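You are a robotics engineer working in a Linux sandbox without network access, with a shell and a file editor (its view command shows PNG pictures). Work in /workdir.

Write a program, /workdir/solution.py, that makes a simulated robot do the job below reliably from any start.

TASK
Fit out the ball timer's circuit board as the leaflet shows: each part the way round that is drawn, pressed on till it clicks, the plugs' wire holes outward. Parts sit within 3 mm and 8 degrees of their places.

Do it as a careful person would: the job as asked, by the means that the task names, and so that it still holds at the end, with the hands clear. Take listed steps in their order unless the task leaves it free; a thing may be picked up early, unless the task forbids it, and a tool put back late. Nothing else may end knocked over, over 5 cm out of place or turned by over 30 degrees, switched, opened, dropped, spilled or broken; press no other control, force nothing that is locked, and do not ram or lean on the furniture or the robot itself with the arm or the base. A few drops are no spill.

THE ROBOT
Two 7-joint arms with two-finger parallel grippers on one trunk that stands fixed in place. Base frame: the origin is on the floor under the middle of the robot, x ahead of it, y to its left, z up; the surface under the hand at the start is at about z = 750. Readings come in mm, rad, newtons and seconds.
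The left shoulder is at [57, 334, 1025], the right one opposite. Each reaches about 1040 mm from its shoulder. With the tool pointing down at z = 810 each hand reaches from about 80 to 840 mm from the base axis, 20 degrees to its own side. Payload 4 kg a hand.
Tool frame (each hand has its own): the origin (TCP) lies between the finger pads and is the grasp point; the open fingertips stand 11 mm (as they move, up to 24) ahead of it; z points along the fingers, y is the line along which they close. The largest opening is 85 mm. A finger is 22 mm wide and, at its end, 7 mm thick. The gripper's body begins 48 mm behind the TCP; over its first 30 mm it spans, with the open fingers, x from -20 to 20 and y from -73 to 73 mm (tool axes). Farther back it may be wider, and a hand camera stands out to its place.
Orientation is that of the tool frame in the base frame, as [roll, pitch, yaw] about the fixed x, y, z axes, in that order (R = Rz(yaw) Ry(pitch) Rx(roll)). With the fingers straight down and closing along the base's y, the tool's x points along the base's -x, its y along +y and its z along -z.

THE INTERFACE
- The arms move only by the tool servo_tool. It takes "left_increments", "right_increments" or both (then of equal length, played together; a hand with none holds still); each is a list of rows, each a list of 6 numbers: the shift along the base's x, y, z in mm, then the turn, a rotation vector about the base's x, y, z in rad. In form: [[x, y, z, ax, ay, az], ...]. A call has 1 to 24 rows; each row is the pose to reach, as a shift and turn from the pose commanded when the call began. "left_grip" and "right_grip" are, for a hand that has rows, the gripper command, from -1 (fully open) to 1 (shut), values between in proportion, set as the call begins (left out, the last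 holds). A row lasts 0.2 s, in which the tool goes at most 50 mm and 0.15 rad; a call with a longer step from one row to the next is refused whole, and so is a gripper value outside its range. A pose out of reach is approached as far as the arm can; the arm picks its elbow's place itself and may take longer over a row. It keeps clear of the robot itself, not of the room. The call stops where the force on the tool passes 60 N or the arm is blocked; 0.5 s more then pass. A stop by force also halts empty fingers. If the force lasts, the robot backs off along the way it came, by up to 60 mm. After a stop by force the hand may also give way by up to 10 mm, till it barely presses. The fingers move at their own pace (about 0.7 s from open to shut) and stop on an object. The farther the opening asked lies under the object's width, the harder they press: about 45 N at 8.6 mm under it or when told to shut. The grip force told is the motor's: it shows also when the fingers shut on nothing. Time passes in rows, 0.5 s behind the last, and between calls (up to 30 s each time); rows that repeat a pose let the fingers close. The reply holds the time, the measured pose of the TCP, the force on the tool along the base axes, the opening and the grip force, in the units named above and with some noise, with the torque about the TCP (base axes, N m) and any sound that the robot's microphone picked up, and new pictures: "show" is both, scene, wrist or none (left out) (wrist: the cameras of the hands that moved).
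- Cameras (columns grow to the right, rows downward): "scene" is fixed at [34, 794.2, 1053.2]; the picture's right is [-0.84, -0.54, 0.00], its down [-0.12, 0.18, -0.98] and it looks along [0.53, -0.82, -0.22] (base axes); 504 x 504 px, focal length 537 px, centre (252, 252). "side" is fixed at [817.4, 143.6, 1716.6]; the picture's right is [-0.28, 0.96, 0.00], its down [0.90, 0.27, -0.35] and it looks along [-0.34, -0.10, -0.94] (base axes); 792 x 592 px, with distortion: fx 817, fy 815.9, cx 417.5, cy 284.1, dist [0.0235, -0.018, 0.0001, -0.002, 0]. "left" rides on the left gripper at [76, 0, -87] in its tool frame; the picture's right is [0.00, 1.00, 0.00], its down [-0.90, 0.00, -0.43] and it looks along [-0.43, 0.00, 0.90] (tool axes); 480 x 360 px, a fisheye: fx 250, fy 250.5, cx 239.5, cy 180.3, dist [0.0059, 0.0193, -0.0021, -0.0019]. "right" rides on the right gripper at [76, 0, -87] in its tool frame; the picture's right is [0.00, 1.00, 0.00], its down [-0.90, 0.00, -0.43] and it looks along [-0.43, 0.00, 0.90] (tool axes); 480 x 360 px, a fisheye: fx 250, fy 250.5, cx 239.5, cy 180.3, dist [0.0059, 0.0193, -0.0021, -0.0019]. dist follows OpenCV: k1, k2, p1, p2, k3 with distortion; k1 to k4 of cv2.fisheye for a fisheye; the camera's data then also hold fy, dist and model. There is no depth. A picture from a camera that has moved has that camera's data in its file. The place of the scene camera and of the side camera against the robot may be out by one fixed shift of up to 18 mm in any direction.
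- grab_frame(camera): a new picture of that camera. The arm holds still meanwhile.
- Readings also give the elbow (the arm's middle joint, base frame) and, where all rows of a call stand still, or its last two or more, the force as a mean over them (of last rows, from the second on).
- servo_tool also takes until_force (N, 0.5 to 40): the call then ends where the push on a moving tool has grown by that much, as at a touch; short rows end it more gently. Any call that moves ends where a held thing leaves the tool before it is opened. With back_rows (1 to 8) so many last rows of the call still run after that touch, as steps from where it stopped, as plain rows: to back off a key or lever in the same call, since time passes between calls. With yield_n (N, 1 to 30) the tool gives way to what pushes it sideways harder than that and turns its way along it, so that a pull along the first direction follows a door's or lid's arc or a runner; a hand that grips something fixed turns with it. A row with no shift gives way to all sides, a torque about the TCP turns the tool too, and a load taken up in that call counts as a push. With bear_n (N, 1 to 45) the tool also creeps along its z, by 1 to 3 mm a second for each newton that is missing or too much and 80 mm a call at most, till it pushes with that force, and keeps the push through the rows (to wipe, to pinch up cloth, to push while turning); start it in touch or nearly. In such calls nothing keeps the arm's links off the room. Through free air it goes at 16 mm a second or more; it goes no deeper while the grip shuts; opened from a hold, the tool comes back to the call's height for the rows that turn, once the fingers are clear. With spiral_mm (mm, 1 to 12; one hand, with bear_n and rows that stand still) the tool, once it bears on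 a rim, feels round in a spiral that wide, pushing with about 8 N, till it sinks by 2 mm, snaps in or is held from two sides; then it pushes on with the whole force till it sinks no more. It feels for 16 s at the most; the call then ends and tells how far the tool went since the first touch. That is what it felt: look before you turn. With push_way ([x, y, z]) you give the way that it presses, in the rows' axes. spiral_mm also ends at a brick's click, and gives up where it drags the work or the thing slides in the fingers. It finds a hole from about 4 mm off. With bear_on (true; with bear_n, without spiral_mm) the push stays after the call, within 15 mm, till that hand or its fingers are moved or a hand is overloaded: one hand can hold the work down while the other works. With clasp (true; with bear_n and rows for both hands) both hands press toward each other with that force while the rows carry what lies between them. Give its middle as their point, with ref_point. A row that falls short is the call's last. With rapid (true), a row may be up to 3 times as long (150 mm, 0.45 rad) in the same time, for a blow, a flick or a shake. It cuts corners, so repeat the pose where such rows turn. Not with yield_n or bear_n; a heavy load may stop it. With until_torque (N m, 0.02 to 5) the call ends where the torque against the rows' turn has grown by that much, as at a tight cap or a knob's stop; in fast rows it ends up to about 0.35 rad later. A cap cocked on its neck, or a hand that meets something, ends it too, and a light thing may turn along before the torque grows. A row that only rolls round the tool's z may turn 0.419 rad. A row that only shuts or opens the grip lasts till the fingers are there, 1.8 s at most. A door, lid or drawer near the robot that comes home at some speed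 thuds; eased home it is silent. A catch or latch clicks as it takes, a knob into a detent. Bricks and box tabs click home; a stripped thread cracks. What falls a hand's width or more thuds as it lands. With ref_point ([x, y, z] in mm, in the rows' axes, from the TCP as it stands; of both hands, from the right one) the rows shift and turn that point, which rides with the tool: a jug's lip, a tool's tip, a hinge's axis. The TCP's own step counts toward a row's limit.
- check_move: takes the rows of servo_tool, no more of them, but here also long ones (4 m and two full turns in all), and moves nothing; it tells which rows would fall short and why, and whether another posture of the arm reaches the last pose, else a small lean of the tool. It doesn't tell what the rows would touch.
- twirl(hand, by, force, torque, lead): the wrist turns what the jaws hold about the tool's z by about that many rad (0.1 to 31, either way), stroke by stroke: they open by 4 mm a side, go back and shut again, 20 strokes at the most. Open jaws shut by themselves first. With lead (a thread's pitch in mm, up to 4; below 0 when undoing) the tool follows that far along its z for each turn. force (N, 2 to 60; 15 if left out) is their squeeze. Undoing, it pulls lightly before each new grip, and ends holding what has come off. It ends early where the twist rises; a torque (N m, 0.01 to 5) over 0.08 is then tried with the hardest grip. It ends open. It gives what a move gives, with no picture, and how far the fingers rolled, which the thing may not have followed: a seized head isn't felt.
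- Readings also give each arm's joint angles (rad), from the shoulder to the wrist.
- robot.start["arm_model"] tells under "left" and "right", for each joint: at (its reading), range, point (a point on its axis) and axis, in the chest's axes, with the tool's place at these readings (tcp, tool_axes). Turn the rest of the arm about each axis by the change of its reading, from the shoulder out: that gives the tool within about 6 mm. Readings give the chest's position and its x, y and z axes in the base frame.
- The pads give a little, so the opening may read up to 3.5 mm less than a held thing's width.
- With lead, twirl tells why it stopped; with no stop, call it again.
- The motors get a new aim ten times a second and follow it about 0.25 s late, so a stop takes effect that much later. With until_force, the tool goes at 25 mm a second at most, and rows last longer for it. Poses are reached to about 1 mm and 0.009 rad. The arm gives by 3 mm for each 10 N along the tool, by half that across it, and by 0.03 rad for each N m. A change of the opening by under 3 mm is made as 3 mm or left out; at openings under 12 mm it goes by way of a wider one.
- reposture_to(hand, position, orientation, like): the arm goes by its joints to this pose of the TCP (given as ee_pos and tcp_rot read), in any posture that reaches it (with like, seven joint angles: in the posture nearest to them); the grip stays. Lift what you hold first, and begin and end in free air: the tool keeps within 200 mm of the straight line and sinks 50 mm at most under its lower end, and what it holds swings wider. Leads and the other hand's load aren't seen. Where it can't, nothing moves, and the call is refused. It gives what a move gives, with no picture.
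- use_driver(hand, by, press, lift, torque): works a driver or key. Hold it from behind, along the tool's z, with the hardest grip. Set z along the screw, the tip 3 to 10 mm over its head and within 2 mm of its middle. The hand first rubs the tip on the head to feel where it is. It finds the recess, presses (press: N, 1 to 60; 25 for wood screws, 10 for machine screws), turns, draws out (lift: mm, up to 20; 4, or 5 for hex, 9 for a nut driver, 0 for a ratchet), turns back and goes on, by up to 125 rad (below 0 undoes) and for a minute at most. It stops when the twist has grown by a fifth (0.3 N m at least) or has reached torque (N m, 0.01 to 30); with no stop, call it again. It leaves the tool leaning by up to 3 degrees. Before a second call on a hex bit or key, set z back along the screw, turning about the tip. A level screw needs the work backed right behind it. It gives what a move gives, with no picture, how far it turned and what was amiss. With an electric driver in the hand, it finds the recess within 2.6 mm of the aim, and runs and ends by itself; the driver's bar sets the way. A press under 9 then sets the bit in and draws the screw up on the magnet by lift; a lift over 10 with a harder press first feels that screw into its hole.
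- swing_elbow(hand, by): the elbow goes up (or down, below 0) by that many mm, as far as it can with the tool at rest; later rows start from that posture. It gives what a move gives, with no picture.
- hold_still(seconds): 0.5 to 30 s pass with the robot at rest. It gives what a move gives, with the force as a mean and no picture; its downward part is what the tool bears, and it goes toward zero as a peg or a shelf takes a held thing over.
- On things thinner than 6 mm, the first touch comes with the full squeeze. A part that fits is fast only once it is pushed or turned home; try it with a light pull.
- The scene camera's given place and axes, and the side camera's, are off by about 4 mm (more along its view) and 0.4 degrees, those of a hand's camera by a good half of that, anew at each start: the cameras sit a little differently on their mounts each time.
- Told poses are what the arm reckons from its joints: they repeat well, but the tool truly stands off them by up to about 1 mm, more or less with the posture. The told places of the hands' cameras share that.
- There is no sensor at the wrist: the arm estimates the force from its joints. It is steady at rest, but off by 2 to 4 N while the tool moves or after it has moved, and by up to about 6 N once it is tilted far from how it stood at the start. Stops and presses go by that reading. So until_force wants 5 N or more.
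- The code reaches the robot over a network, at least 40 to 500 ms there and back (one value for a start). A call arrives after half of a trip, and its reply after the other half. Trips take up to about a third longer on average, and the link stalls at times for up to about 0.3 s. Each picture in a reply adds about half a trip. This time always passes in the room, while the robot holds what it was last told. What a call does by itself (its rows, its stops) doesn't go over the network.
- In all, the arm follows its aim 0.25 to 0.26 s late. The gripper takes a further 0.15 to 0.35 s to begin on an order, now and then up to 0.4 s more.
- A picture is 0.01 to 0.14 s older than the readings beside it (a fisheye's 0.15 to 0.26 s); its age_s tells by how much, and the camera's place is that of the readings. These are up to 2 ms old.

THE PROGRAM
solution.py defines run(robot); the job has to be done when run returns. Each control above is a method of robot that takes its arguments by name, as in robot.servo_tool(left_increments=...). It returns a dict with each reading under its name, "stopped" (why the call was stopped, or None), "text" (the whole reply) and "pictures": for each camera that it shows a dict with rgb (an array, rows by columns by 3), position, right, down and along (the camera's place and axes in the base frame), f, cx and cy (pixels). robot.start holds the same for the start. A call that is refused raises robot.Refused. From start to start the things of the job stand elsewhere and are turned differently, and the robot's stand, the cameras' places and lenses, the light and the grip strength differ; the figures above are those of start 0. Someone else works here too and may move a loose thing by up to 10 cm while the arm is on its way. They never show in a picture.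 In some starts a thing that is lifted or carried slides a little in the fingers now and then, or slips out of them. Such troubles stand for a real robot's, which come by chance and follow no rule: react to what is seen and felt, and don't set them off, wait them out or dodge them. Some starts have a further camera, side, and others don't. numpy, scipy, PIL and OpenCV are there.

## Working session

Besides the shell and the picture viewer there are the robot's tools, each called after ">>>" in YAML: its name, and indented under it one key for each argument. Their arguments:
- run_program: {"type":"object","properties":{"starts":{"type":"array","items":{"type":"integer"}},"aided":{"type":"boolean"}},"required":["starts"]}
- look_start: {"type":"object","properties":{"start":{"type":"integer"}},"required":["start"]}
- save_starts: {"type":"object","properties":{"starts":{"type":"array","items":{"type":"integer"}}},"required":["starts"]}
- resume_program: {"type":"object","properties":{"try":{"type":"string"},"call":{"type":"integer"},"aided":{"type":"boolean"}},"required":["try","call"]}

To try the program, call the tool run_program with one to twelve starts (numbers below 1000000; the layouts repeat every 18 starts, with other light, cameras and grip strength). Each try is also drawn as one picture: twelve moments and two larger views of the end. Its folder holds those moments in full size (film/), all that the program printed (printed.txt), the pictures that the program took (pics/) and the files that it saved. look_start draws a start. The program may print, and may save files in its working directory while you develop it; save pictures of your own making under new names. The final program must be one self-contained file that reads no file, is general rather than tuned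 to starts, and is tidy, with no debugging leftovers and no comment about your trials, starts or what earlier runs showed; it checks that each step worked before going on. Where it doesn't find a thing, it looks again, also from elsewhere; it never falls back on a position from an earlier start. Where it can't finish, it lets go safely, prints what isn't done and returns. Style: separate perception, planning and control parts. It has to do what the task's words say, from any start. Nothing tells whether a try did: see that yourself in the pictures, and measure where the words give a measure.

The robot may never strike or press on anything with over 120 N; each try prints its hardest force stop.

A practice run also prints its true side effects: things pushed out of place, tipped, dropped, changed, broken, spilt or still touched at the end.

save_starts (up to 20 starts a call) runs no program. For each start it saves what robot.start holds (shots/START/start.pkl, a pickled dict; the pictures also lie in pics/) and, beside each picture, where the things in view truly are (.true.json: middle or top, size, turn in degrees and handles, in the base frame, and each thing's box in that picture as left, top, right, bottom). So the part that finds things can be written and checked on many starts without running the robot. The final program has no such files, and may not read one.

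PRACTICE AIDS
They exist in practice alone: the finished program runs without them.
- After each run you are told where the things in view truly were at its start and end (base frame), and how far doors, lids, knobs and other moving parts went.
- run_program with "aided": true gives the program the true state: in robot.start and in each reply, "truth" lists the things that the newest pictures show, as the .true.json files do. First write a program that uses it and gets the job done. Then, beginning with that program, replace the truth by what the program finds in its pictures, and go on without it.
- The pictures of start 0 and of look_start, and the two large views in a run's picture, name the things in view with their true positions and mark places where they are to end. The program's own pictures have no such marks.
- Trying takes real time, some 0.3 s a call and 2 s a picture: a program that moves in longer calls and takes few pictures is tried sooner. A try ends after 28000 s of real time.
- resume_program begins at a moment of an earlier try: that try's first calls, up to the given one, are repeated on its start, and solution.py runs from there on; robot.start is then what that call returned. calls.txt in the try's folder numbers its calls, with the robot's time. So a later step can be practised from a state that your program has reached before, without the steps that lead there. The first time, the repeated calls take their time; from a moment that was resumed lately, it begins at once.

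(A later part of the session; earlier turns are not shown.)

```bash
cd /workdir; cat dev/camera.py dev/control.py dev/log.py dev/c1.py dev/cam.py dev/sheet.py dev/mk.sh
```

```text
class View:
    """One picture of a hand camera, with the camera's pose in the base frame."""

    def __init__(self, picture, tool, gap, correction=None):
        told = Pose(np.array([picture["right"], picture["down"], picture["along"]]).T, np.array(picture["position"]))
        self.told, self.tool, self.gap = told, tool, gap
        self.camera = told @ correction if correction else told
        self.rgb = np.asarray(picture["rgb"], np.float32)
        self.focal = np.array([picture["f"], picture.get("fy", picture["f"])])
        self.centre = np.array([picture["cx"], picture["cy"]])
        self.dist = picture["dist"]

    def project(self, points):
        q = (points - self.camera.p) @ self.camera.R
        radius = np.maximum(np.hypot(q[..., 0], q[..., 1]), 1e-9)
        theta = np.arctan2(radius, q[..., 2])
        k, t2 = self.dist, np.minimum(theta * theta, 2.5)
        bent = theta * (1 + t2 * (k[0] + t2 * (k[1] + t2 * (k[2] + t2 * k[3]))))
        return self.centre + self.focal * q[..., :2] * (bent / radius)[..., None]


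class Link:
    """The robot with its latest readings."""

    def __init__(self, robot):
        self.robot, self.readings = robot, robot.start

    def call(self, tool, **arguments):
        reply = getattr(self.robot, tool)(**arguments)
        if "t" in reply:
            self.readings = reply
        return reply


class Arm:
    """Moves one arm, its gripper and its camera."""

    ROW_SHIFT, ROW_TURN, ROWS = 45.0, 0.13, 20

    def __init__(self, link, name):
        start = link.robot.start
        self.link, self.name, self.correction = link, name, None
        self.model = ArmModel(start["arm_model"][name], np.array(start["chest position"]), start["chest axes"])

    def read(self, what):
        return np.array(self.link.readings[self.name + "_" + what], float)

    @property
    def pose(self):
        return Pose(Rotation.from_euler("xyz", self.read("tcp_rot")).as_matrix(), self.read("ee_pos"))

    @property
    def gap(self):
        return float(self.read("finger_gap"))

    def servo(self, rows, gap=None, **options):
        options[self.name + "_increments"] = np.asarray(rows, float).tolist()
        if gap is not None:
            options[self.name + "_grip"] = float(np.clip(1 - 2 * gap / OPEN, -1, 1))
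        return self.link.call("servo_tool", **options)

    def follow(self, path, **options):
        """Goes through closely spaced poses; False where the arm stopped or fell short."""
        for first in range(0, len(path), self.ROWS):
            here, rows = self.pose, [np.zeros(6)]
            for pose in path[first:first + self.ROWS]:
                row = np.r_[pose.p - here.p, rotvec(pose.R @ here.R.T)]
                step = row - rows[-1]
                count = int(np.ceil(max(np.linalg.norm(step[:3]) / 49, np.linalg.norm(step[3:]) / 0.148, 1e-6)))
                rows += list(np.linspace(rows[-1], row, count + 1)[1:])
            reply = self.servo((rows[1:] + rows[-1:])[:24], **options)
            if reply["stopped"]:
                return False
        return self.is_at(path[-1], 4)

    def is_at(self, goal, within):
        here = self.pose
        return np.linalg.norm(here.p - goal.p) < within and np.linalg.norm(rotvec(here.R @ goal.R.T)) < within / 100

    def move(self, goal, step=ROW_SHIFT, **options):
        """Goes to a pose in a straight line."""
        here = self.pose
        shift, swing = goal.p - here.p, rotvec(goal.R @ here.R.T)
        count = int(np.ceil(max(np.linalg.norm(shift) / step, np.linalg.norm(swing) / self.ROW_TURN, 1e-6)))
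        return self.follow([Pose(spin(swing * k) @ here.R, here.p + shift * k)
                            for k in np.linspace(0, 1, count + 1)[1:]], **options)

    def reposture(self, goal, joints):
        try:
            self.link.call("reposture_to", hand=self.name, position=goal.p.tolist(), like=joints.tolist(),
                           orientation=Rotation.from_matrix(goal.R).as_euler("xyz").tolist())
        except self.link.robot.Refused:
            return False
        return self.is_at(goal, 4)

    def travel(self, goal, height, **options):
        """Rises to a height, crosses over to above the goal in a comfortable posture and comes down to it."""
        here, joints = self.pose, self.read("joint angles")
        start = here.shifted(Z * max(0, height - here.p[2]))
        end = goal.shifted(Z * max(0, height - goal.p[2]))
        wanted, _ = self.model.solve(end)
        if wanted is None:
            return False
        count = int(np.ceil(max(np.linalg.norm(end.p - start.p) / self.ROW_SHIFT, 2)))
        while True:
            steps = np.linspace(0, 1, count + 1)
            turns = [self.model.forward(joints + (wanted - joints) * k).R for k in steps]
            if max(np.linalg.norm(rotvec(b @ a.T)) for a, b in zip(turns, turns[1:])) <= self.ROW_TURN:
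                break
            count += 2
        rise = np.linspace(here.p, start.p, int(np.ceil((start.p[2] - here.p[2]) / self.ROW_SHIFT)) + 1)[1:]
        path = [Pose(here.R, p) for p in rise]
        path += [Pose(rot, start.p + (end.p - start.p) * k) for rot, k in zip(turns[1:-1], steps[1:-1])]
        arrived = self.follow(path + [end], **options)
        if self.link.readings["stopped"]:
            return False
        if not arrived or np.abs(self.read("joint angles") - wanted).max() > 0.9:
            print('   tidy', arrived, np.round(self.read("joint angles") - wanted, 2))
            arrived = self.reposture(end, wanted) or arrived
        return arrived and (end.p[2] == goal.p[2] or self.move(goal))

    def picture(self):
        picture = self.link.call("grab_frame", camera=self.name)["pictures"][self.name]
        return View(picture, self.pose, self.gap, self.correction)


import pickle, time
np.set_printoptions(suppress=True, precision=2, linewidth=160)
SHOTS = []
def install_log(robot):
    raw = Link.call
    def call(self, tool, **a):
        r = raw(self, tool, **a)
        if tool == 'grab_frame':
            pic = dict(r['pictures'][a['camera']]); pic.update(hand=a['camera'], tag=TAG[0], truth=r.get('truth'),
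                read={k: v for k, v in self.readings.items() if k not in ('pictures', 'truth', 'arm_model', 'text')})
            SHOTS.append(pic)
        return r
    Link.call = call
TAG = ['']
def dump(): pickle.dump(SHOTS, open('shots.pkl', 'wb'))
def viewpoint(arm, target, distance, avoid=None):
    best = None; q0 = arm.read('joint angles')
    radial = np.arctan2(*(target - arm.model.shoulder)[1::-1])
    for dh in np.radians(np.arange(-135, 136, 45)):
        for lean in np.radians([0, 15, 30, 45]):
            R = aimed(radial + dh, lean); P = Pose(R, target - distance * R @ SIGHT - R @ CAMERA)
            sol = [arm.model.solve(P.shifted(R[:, 1] * s)) for s in (-60, 60)]
            room = min(r for q, r in sol)
            if room < 0.15: continue
            pts = P.apply(body_points(85)); u = pts[:, 0] - BOARD[0] + 60*abs(R[0,1])
            if (pts[:, 2] < 765 + 1.5 * (u - 83)).any(): continue
            cost = np.abs(sol[0][0] - q0).max() * .2 - min(room, .5) + abs(lean) * .5
            if avoid is not None: cost -= np.linalg.norm(R @ SIGHT - avoid) * 3
            if best is None or cost < best[0]: best = cost, P

def run(robot):
    global BOARD
    t0 = time.time(); install_log(robot); link = Link(robot)
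    arms = {h: Arm(link, h) for h in ('left', 'right')}
    def park(a): print('park', a.travel(Pose(aimed(0, 0), np.array([330, 540 * a.model.side, 1060])), 1000))
    park(arms['left'])
    T = {}
    def note():
        for t in SHOTS[-1]['truth'] or []:
            T[t['name'], tuple(np.round(np.array(t.get('centre', [0]*3)) / 4))] = t
    for t in robot.start['truth']: T[t['name'], tuple(np.round(np.array(t.get('centre', [0]*3)) / 4))] = t
    for h in ('right', 'left'):
        a = arms[h]; sg = a.model.side
        def above(c):
            R = aimed(0, np.radians(25)); return Pose(R, np.array(c, float) - R @ CAMERA)
        if h == 'right':
            TAG[0] = 'find'; print(a.travel(above([600, -40, 1100]), 950)); a.picture(); note()
            b = [t for t in T.values() if t['name'] == 'timer circuit board']
            BOARD = np.array(b[0]['centre'] if b else [740, 0, 770.]); print('board', b)
        for v in (95, 285):
            TAG[0] = 'survey'; print('survey', a.travel(above([BOARD[0] - 120, BOARD[1] + sg * v, 1047]), 900)); a.picture(); note()
        items = {}
        for t in T.values():
            if 'size' in t and max(t['size']) < 52 and t['name'].split()[-1] in ('module', 'relay', 'lamp', 'buzzer', 'knob', 'cap', 'plug') and (t['centre'][1] > 0) == (sg > 0):
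                if not any(np.linalg.norm(np.array(t['centre']) - o['centre']) < 8 for o in items.values()): items[len(items)] = t
        for t in sorted(items.values(), key=lambda t: -abs(t['centre'][1])):
            c = np.array(t['centre']); odd = t['tilt'] not in (0, 104) or t['foot_top_z'][0] < 752; avoid = None
            for k in range(2 if odd else 1):
                P = viewpoint(a, c, 175, avoid)
                if P is None: print('no view', t); continue
                avoid = P.R @ SIGHT; TAG[0] = t['name']
                ok = a.travel(P.shifted(P.R[:, 1] * 60), 840); a.picture(); SHOTS[-1]['target'] = t
                ok2 = a.move(P.shifted(P.R[:, 1] * -60)); a.picture(); SHOTS[-1]['target'] = t
                if not (ok and ok2): print('short', t['name'], ok, ok2, link.readings['stopped'])
        if h == 'right': park(a)
    dump(); print('real', time.time() - t0)
import numpy as np, cv2, pickle, sys
sys.path.insert(0,'/workdir/dev')
from sheet import sheet
np.set_printoptions(suppress=True,precision=2,linewidth=160)
def proj(pic,P):
    R=np.array([pic['right'],pic['down'],pic['along']]); q=(np.atleast_2d(P)-pic['position'])@R.T
    r=np.hypot(q[:,0],q[:,1]); th=np.arctan2(r,q[:,2]); k=pic['dist']; t2=th*th
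    d=th*(1+t2*(k[0]+t2*(k[1]+t2*(k[2]+t2*k[3]))))/np.maximum(r,1e-9)
    return np.c_[pic['cx']+pic['f']*d*q[:,0],pic['cy']+pic['fy']*d*q[:,1]]
def patch(pic,c,half=18,n=300,interp=cv2.INTER_CUBIC):
    c=np.array(c,float); v=c-pic['position']; v/=np.linalg.norm(v)
    r=-np.array(pic['right']); r=r-v*(r@v); r/=np.linalg.norm(r); d=np.cross(v,r)
    g=np.linspace(-half,half,n); P=c+g[None,:,None]*r+g[:,None,None]*d
    uv=proj(pic,P.reshape(-1,3)).reshape(n,n,2).astype(np.float32)
    return cv2.remap(pic['rgb'],uv[...,0],uv[...,1],interp)
def ortho(pic,x0,x1,y0,y1,z,res=0.25):
    xs=np.arange(x1,x0,-res); ys=np.arange(y1,y0,-res)
    P=np.stack(np.broadcast_arrays(xs[:,None],ys[None,:],z),-1)
    uv=proj(pic,P.reshape(-1,3)).reshape(len(xs),len(ys),2).astype(np.float32)
    return cv2.remap(pic['rgb'],uv[...,0],uv[...,1],cv2.INTER_CUBIC)
import pickle,sys,cv2,numpy as np
def sheet(ims,out,cols=3,scale=1.0,labels=None):
    ims=[cv2.resize(i,None,fx=scale,fy=scale,interpolation=cv2.INTER_CUBIC) for i in ims]
    h=max(i.shape[0] for i in ims); w=max(i.shape[1] for i in ims); rows=(len(ims)+cols-1)//cols
    W=np.zeros((rows*h,cols*w,3),np.uint8)
    for k,i in enumerate(ims):
        i=np.ascontiguousarray(i)
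        if labels: cv2.putText(i,str(labels[k]),(4,14),cv2.FONT_HERSHEY_SIMPLEX,.5,(255,0,255),1,cv2.LINE_AA)
        W[k//cols*h:k//cols*h+i.shape[0],k%cols*w:k%cols*w+i.shape[1]]=i
    cv2.imwrite(out,W[...,::-1])
if __name__=='__main__':
    S=pickle.load(open(sys.argv[1],'rb')); idx=eval(sys.argv[2]); cols=int(sys.argv[3]); sc=float(sys.argv[4])
    flip=len(sys.argv)>5
    sheet([S[i]['rgb'][::-1,::-1] if flip else S[i]['rgb'] for i in idx],'/tmp/s.png',cols,sc,[f"{i} {S[i].get('tag','')}" for i in idx])
#!/bin/bash
cd /workdir
(sed 's/^class X:/class X_:/' dev/xlib.py; cat dev/geom.py dev/kin.py dev/x2.py dev/$1) > solution.py
```

```bash
cd /workdir; cat /tmp/all.txt | head -120; python3 - <<'E'
import pickle
for r in ('010_start19','010_start26'):
    S=pickle.load(open(f'runs/{r}/shots.pkl','rb'))
    print([(i,s['tag']) for i,s in enumerate(S)])
print(S[0].keys()); print(S[1]['truth'][:3])
E
```

```text
== 0
   ball timer leaflet [822.0, 30.0, 883.0] [420.0, 193.0, 265.0] -90.0 0 [750.0, 1015.0]
   buzzer [563.0, 263.0, 763.0] [16.0, 16.0, 12.0] 162.0 0 [757.0, 769.0]
   controller module [674.0, -167.0, 764.0] [45.0, 18.0, 14.0] -12.0 0 [757.0, 771.0]
   craft stick [745.0, -350.0, 751.0] [114.0, 10.0, 2.0] -78.0 0 [750.0, 752.0]
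   display module [688.0, 306.0, 765.0] [50.0, 20.0, 17.0] 96.0 0 [757.0, 774.0]
   green lamp [532.0, 187.0, 763.0] [13.0, 13.0, 20.0] -94.0 104 [753.0, 773.0]
   grey work board [590.0, 60.0, 753.0] [680.0, 250.0, 7.0] -90.0 0 [750.0, 757.0]
   red lamp [486.0, 75.0, 763.0] [13.0, 13.0, 20.0] 31.0 104 [753.0, 773.0]
   relay [475.0, 122.0, 765.0] [19.0, 15.0, 16.0] 175.0 0 [757.0, 773.0]
   relay [496.0, -212.0, 765.0] [19.0, 15.0, 16.0] 3.0 0 [757.0, 773.0]
   speed knob [506.0, 17.0, 765.0] [20.0, 20.0, 17.0] -92.0 0 [757.0, 774.0]
   terminal plug [510.0, 101.0, 764.0] [15.0, 16.0, 15.0] -83.0 0 [757.0, 772.0]
   terminal plug [652.0, -254.0, 764.0] [15.0, 16.0, 15.0] 42.0 0 [757.0, 772.0]
   timer circuit board [640.0, 60.0, 770.0] [200.0, 126.0, 26.0] -90.0 0 [757.0, 783.0]
   white button cap [492.0, 219.0, 762.0] [13.0, 13.0, 11.0] -159.0 0 [757.0, 768.0]
   yellow button cap [579.0, 413.0, 755.0] [13.0, 13.0, 11.0] 38.0 0 [750.0, 761.0]
== 1
   buzzer [588.0, -123.0, 763.0] [16.0, 16.0, 12.0] -124.0 0 [757.0, 769.0]
   controller module [598.0, -319.0, 764.0] [45.0, 18.0, 14.0] 15.0 0 [757.0, 771.0]
   display module [634.0, 262.0, 763.0] [50.0, 20.0, 17.0] 23.0 14 [750.0, 776.0]
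   green lamp [555.0, -406.0, 763.0] [13.0, 13.0, 20.0] 14.0 104 [753.0, 773.0]
   grey work board [640.0, -90.0, 753.0] [680.0, 250.0, 7.0] -90.0 0 [750.0, 757.0]
   red lamp [646.0, 194.0, 763.0] [13.0, 13.0, 20.0] -4.0 104 [753.0, 773.0]
   relay [547.0, -368.0, 765.0] [19.0, 15.0, 16.0] 96.0 0 [757.0, 773.0]
   relay [596.0, -195.0, 765.0] [19.0, 15.0, 16.0] 30.0 0 [757.0, 773.0]
   speed knob [547.0, 146.0, 765.0] [20.0, 20.0, 17.0] 88.0 0 [757.0, 774.0]
   terminal plug [624.0, -278.0, 764.0] [15.0, 16.0, 15.0] -51.0 0 [757.0, 772.0]
   terminal plug [746.0, -263.0, 764.0] [15.0, 16.0, 15.0] 130.0 0 [757.0, 772.0]
   timer circuit board [690.0, -90.0, 770.0] [200.0, 126.0, 26.0] -90.0 0 [757.0, 783.0]
   white button cap [605.0, -25.0, 762.0] [13.0, 13.0, 11.0] 58.0 0 [757.0, 768.0]
   yellow button cap [607.0, -245.0, 762.0] [13.0, 13.0, 11.0] 52.0 0 [757.0, 768.0]
== 2
   ball timer leaflet [872.0, -170.0, 883.0] [420.0, 193.0, 265.0] -90.0 0 [750.0, 1015.0]
   buzzer [727.0, 66.0, 763.0] [16.0, 16.0, 12.0] -24.0 0 [757.0, 769.0]
   controller module [572.0, -179.0, 764.0] [45.0, 18.0, 14.0] 37.0 0 [757.0, 771.0]
   {'name': 'ctrl key', 'centre': [865.0, 340.0, 854.0], 'handles': [[865.0, 340.0, 856.0]], 'moves': 'slides', 'axis': [0.0, 0.0, -1.0], 'now': -0.0, 'shut_open': [0.0, 2.0]}
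   display module [622.0, 140.0, 765.0] [50.0, 20.0, 17.0] -25.0 0 [757.0, 774.0]
   green lamp [578.0, -251.0, 763.0] [13.0, 13.0, 20.0] -34.0 104 [753.0, 773.0]
   grey work board [640.0, -140.0, 753.0] [680.0, 250.0, 7.0] -90.0 0 [750.0, 757.0]
   red lamp [570.0, -135.0, 763.0] [13.0, 13.0, 20.0] -99.0 104 [753.0, 773.0]
   relay [539.0, -117.0, 765.0] [19.0, 15.0, 16.0] -51.0 0 [757.0, 773.0]
   relay [731.0, -371.0, 765.0] [19.0, 15.0, 16.0] -26.0 0 [757.0, 773.0]
   speed knob [557.0, 152.0, 765.0] [20.0, 20.0, 17.0] 141.0 0 [757.0, 774.0]
   terminal plug [546.0, -367.0, 764.0] [15.0, 16.0, 15.0] -43.0 0 [757.0, 772.0]
   terminal plug [656.0, -356.0, 764.0] [15.0, 16.0, 15.0] 19.0 0 [757.0, 772.0]
   timer circuit board [690.0, -140.0, 770.0] [200.0, 126.0, 26.0] -90.0 0 [757.0, 783.0]
   white button cap [751.0, 216.0, 756.0] [13.0, 13.0, 11.0] 156.0 90 [750.0, 763.0]
   yellow button cap [640.0, 45.0, 762.0] [13.0, 13.0, 11.0] 35.0 0 [757.0, 768.0]
== 3
   buzzer [617.0, 320.0, 763.0] [16.0, 16.0, 12.0] 43.0 0 [757.0, 769.0]
   controller module [711.0, -166.0, 764.0] [45.0, 18.0, 14.0] 1.0 0 [757.0, 771.0]
   display module [748.0, 374.0, 765.0] [50.0, 20.0, 17.0] -70.0 0 [757.0, 774.0]
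   green lamp [659.0, -201.0, 763.0] [13.0, 13.0, 20.0] 16.0 104 [753.0, 773.0]
   red lamp [704.0, 307.0, 763.0] [13.0, 13.0, 20.0] 7.0 104 [753.0, 773.0]
   relay [673.0, 129.0, 765.0] [19.0, 15.0, 16.0] -32.0 0 [757.0, 773.0]
   relay [700.0, -248.0, 765.0] [19.0, 15.0, 16.0] -174.0 0 [757.0, 773.0]
   speed knob [690.0, 396.0, 765.0] [20.0, 20.0, 17.0] 158.0 0 [757.0, 774.0]
   terminal plug [640.0, -24.0, 764.0] [15.0, 16.0, 15.0] 124.0 0 [757.0, 772.0]
   terminal plug [746.0, -294.0, 757.0] [15.0, 16.0, 15.0] 145.0 0 [750.0, 765.0]
   white button cap [792.0, 288.0, 762.0] [13.0, 13.0, 11.0] 139.0 0 [757.0, 768.0]
   yellow button cap [618.0, 272.0, 762.0] [13.0, 13.0, 11.0] 108.0 0 [757.0, 768.0]
== 4
   buzzer [647.0, 326.0, 763.0] [16.0, 16.0, 12.0] 11.0 0 [757.0, 769.0]
   controller module [523.0, -273.0, 764.0] [45.0, 18.0, 14.0] 102.0 0 [757.0, 771.0]
   display module [540.0, 134.0, 765.0] [50.0, 20.0, 17.0] 9.0 0 [757.0, 774.0]
   green lamp [571.0, -299.0, 763.0] [13.0, 13.0, 20.0] -31.0 104 [753.0, 773.0]
   red lamp [532.0, 240.0, 763.0] [13.0, 13.0, 20.0] 0.0 104 [753.0, 773.0]
   relay [551.0, -85.0, 765.0] [19.0, 15.0, 16.0] -27.0 0 [757.0, 773.0]
   relay [661.0, -208.0, 765.0] [19.0, 15.0, 16.0] 28.0 0 [757.0, 773.0]
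   speed knob [699.0, 360.0, 758.0] [20.0, 20.0, 17.0] 136.0 0 [750.0, 767.0]
   terminal plug [584.0, -149.0, 764.0] [15.0, 16.0, 15.0] 94.0 0 [757.0, 772.0]
   terminal plug [680.0, -130.0, 764.0] [15.0, 16.0, 15.0] -174.0 0 [757.0, 772.0]
   white button cap [597.0, 318.0, 762.0] [13.0, 13.0, 11.0] 3.0 0 [757.0, 768.0]
   yellow button cap [752.0, 286.0, 762.0] [13.0, 13.0, 11.0] 101.0 0 [757.0, 768.0]
== 5
   ball timer leaflet [922.0, -20.0, 883.0] [420.0, 193.0, 265.0] -90.0 0 [750.0, 1015.0]
   buzzer [619.0, 54.0, 763.0] [16.0, 16.0, 12.0] -153.0 0 [757.0, 769.0]
   controller module [632.0, -182.0, 764.0] [45.0, 18.0, 14.0] 83.0 0 [757.0, 771.0]
   display module [605.0, 299.0, 765.0] [50.0, 20.0, 17.0] -27.0 0 [757.0, 774.0]
   green lamp [771.0, -339.0, 756.0] [13.0, 13.0, 20.0] -81.0 104 [745.0, 767.0]
   grey work board [690.0, 10.0, 753.0] [680.0, 250.0, 7.0] -90.0 0 [750.0, 757.0]
   red lamp [713.0, 285.0, 763.0] [13.0, 13.0, 20.0] -16.0 104 [753.0, 773.0]
   relay [646.0, -1.0, 765.0] [19.0, 15.0, 16.0] -1.0 0 [757.0, 773.0]
   relay [701.0, -142.0, 765.0] [19.0, 15.0, 16.0] -75.0 0 [757.0, 773.0]
   speed knob [640.0, 239.0, 765.0] [20.0, 20.0, 17.0] 61.0 0 [757.0, 774.0]
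   terminal plug [569.0, -213.0, 764.0] [15.0, 16.0, 15.0] -25.0 0 [757.0, 772.0]
   terminal plug [599.0, -47.0, 764.0] [15.0, 16.0, 15.0] -158.0 0 [757.0, 772.0]
   timer circuit board [740.0, 10.0, 770.0] [200.0, 126.0, 26.0] -90.0 0 [757.0, 783.0]
   white button cap [664.0, 162.0, 762.0] [13.0, 13.0, 11.0] 72.0 0 [757.0, 768.0]
   yellow button cap [603.0, 137.0, 762.0] [13.0, 13.0, 11.0] -94.0 0 [757.0, 768.0]
== 6
   {'name': 'alt key', 'centre': [839.0, 506.0, 854.0], 'handles': [[839.0, 506.0, 856.0]], 'moves': 'slides', 'axis': [0.0, 0.0, -1.0], 'now': -0.0, 'shut_open': [0.0, 2.0]}
   buzzer [611.0, 189.0, 763.0] [16.0, 16.0, 12.0] 86.0 0 [757.0, 769.0]
   controller module [550.0, -277.0, 764.0] [45.0, 18.0, 14.0] 114.0 0 [757.0, 771.0]
   {'name': 'ctrl key', 'centre': [815.0, 540.0, 854.0], 'handles': [[815.0, 540.0, 856.0]], 'moves': 'slides', 'axis': [0.0, 0.0, -1.0], 'now': -0.0, 'shut_open': [0.0, 2.0], 'box': [462, 272, 468, 277]}
   display module [520.0, 333.0, 765.0] [50.0, 20.0, 17.0] -121.0 0 [757.0, 774.0]
   {'name': 'fn key', 'centre': [827.0, 523.0, 854.0], 'handles': [[827.0, 523.0, 856.0]], 'moves': 'slides', 'axis': [0.0, 0.0, -1.0], 'now': -0.0, 'shut_open': [0.0, 2.0], 'box': [456, 276, 462, 282]}
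   green lamp [599.0, -295.0, 760.0] [13.0, 13.0, 20.0] -99.0 0 [750.0, 770.0]
   grey work board [590.0, 60.0, 753.0] [680.0, 250.0, 7.0] -90.0 0 [750.0, 757.0]
   red lamp [502.0, 380.0, 763.0] [13.0, 13.0, 20.0] 32.0 104 [753.0, 773.0]
   relay [552.0, -6.0, 765.0] [19.0, 15.0, 16.0] -70.0 0 [757.0, 773.0]
   relay [630.0, -193.0, 765.0] [19.0, 15.0, 16.0] 122.0 0 [757.0, 773.0]
   speed knob [571.0, 337.0, 765.0] [20.0, 20.0, 17.0] -97.0 0 [757.0, 774.0]
   terminal plug [485.0, -100.0, 764.0] [15.0, 16.0, 15.0] 124.0 0 [757.0, 772.0]
   terminal plug [555.0, 32.0, 764.0] [15.0, 16.0, 15.0] 9.0 0 [757.0, 772.0]
   white button cap [470.0, 23.0, 762.0] [13.0, 13.0, 11.0] -24.0 0 [757.0, 768.0]
   yellow button cap [619.0, 250.0, 762.0] [13.0, 13.0, 11.0] -69.0 0 [757.0, 768.0]
== 7
   buzzer [601.0, -178.0, 763.0] [16.0, 16.0, 12.0] -5.0 0 [757.0, 769.0]
   controller module [619.0, -282.0, 764.0] [45.0, 18.0, 14.0] 116.0 0 [757.0, 771.0]
   {'name': 'ctrl key', 'centre': [815.0, 440.0, 854.0], 'handles': [[815.0, 440.0, 856.0]], 'moves': 'slides', 'axis': [0.0, 0.0, -1.0], 'now': -0.0, 'shut_open': [0.0, 2.0]}
   display module [560.0, 279.0, 765.0] [50.0, 20.0, 17.0] -84.0 0 [757.0, 774.0]
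   {'name': 'fn key', 'centre': [827.0, 423.0, 854.0], 'handles': [[827.0, 423.0, 856.0]], 'moves': 'slides', 'axis': [0.0, 0.0, -1.0], 'now': -0.0, 'shut_open': [0.0, 2.0]}
   green lamp [540.0, -394.0, 756.0] [13.0, 13.0, 20.0] -6.0 104 [747.0, 765.0]
   grey work board [590.0, -40.0, 753.0] [680.0, 250.0, 7.0] -90.0 0 [750.0, 757.0]
   red lamp [704.0, 173.0, 763.0] [13.0, 13.0, 20.0] 5.0 104 [753.0, 773.0]
   relay [479.0, -191.0, 765.0] [19.0, 15.0, 16.0] 6.0 0 [757.0, 773.0]
   relay [520.0, -302.0, 765.0] [19.0, 15.0, 16.0] -94.0 0 [757.0, 773.0]
   speed knob [668.0, 222.0, 765.0] [20.0, 20.0, 17.0] -14.0 0 [757.0, 774.0]
[(0, 'find'), (1, 'survey'), (2, 'survey'), (3, 'green lamp'), (4, 'green lamp'), (5, 'relay'), (6, 'relay'), (7, 'controller module'), (8, 'controller module'), (9, 'terminal plug'), (10, 'terminal plug'), (11, 'terminal plug'), (12, 'terminal plug'), (13, 'yellow button cap'), (14, 'yellow button cap'), (15, 'relay'), (16, 'relay'), (17, 'buzzer'), (18, 'buzzer'), (19, 'white button cap'), (20, 'white button cap'), (21, 'survey'), (22, 'survey'), (23, 'display module'), (24, 'display module'), (25, 'display module'), (26, 'display module'), (27, 'red lamp'), (28, 'red lamp'), (29, 'speed knob'), (30, 'speed knob')]
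[(0, 'find'), (1, 'survey'), (2, 'survey'), (3, 'terminal plug'), (4, 'terminal plug'), (5, 'controller module'), (6, 'controller module'), (7, 'terminal plug'), (8, 'terminal plug'), (9, 'green lamp'), (10, 'green lamp'), (11, 'relay'), (12, 'relay'), (13, 'yellow button cap'), (14, 'yellow button cap'), (15, 'relay'), (16, 'relay'), (17, 'survey'), (18, 'survey'), (19, 'red lamp'), (20, 'red lamp'), (21, 'red lamp'), (22, 'red lamp'), (23, 'buzzer'), (24, 'buzzer'), (25, 'buzzer'), (26, 'buzzer'), (27, 'white button cap'), (28, 'white button cap'), (29, 'display module'), (30, 'display module'), (31, 'speed knob'), (32, 'speed knob')]
dict_keys(['position', 'right', 'down', 'along', 'f', 'cx', 'cy', 'fy', 'dist', 'model', 'age_s', 'rgb', 'hand', 'tag', 'truth', 'read'])
[{'name': 'display module', 'centre': [735.0, 78.0, 765.0], 'size': [50.0, 20.0, 17.0], 'yaw': 55.0, 'tilt': 0, 'foot_top_z': [757.0, 774.0]}, {'name': 'controller module', 'centre': [640.0, -401.0, 764.0], 'size': [45.0, 18.0, 14.0], 'yaw': 101.0, 'tilt': 0, 'foot_top_z': [757.0, 771.0]}, {'name': 'relay', 'centre': [672.0, -165.0, 765.0], 'size': [19.0, 15.0, 16.0], 'yaw': -101.0, 'tilt': 0, 'foot_top_z': [757.0, 773.0]}]
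```

```bash
cd /workdir; python3 dev/sheet.py runs/010_start26/shots.pkl "range(0,9)" 3 1.2
```

```text
(no output)
```

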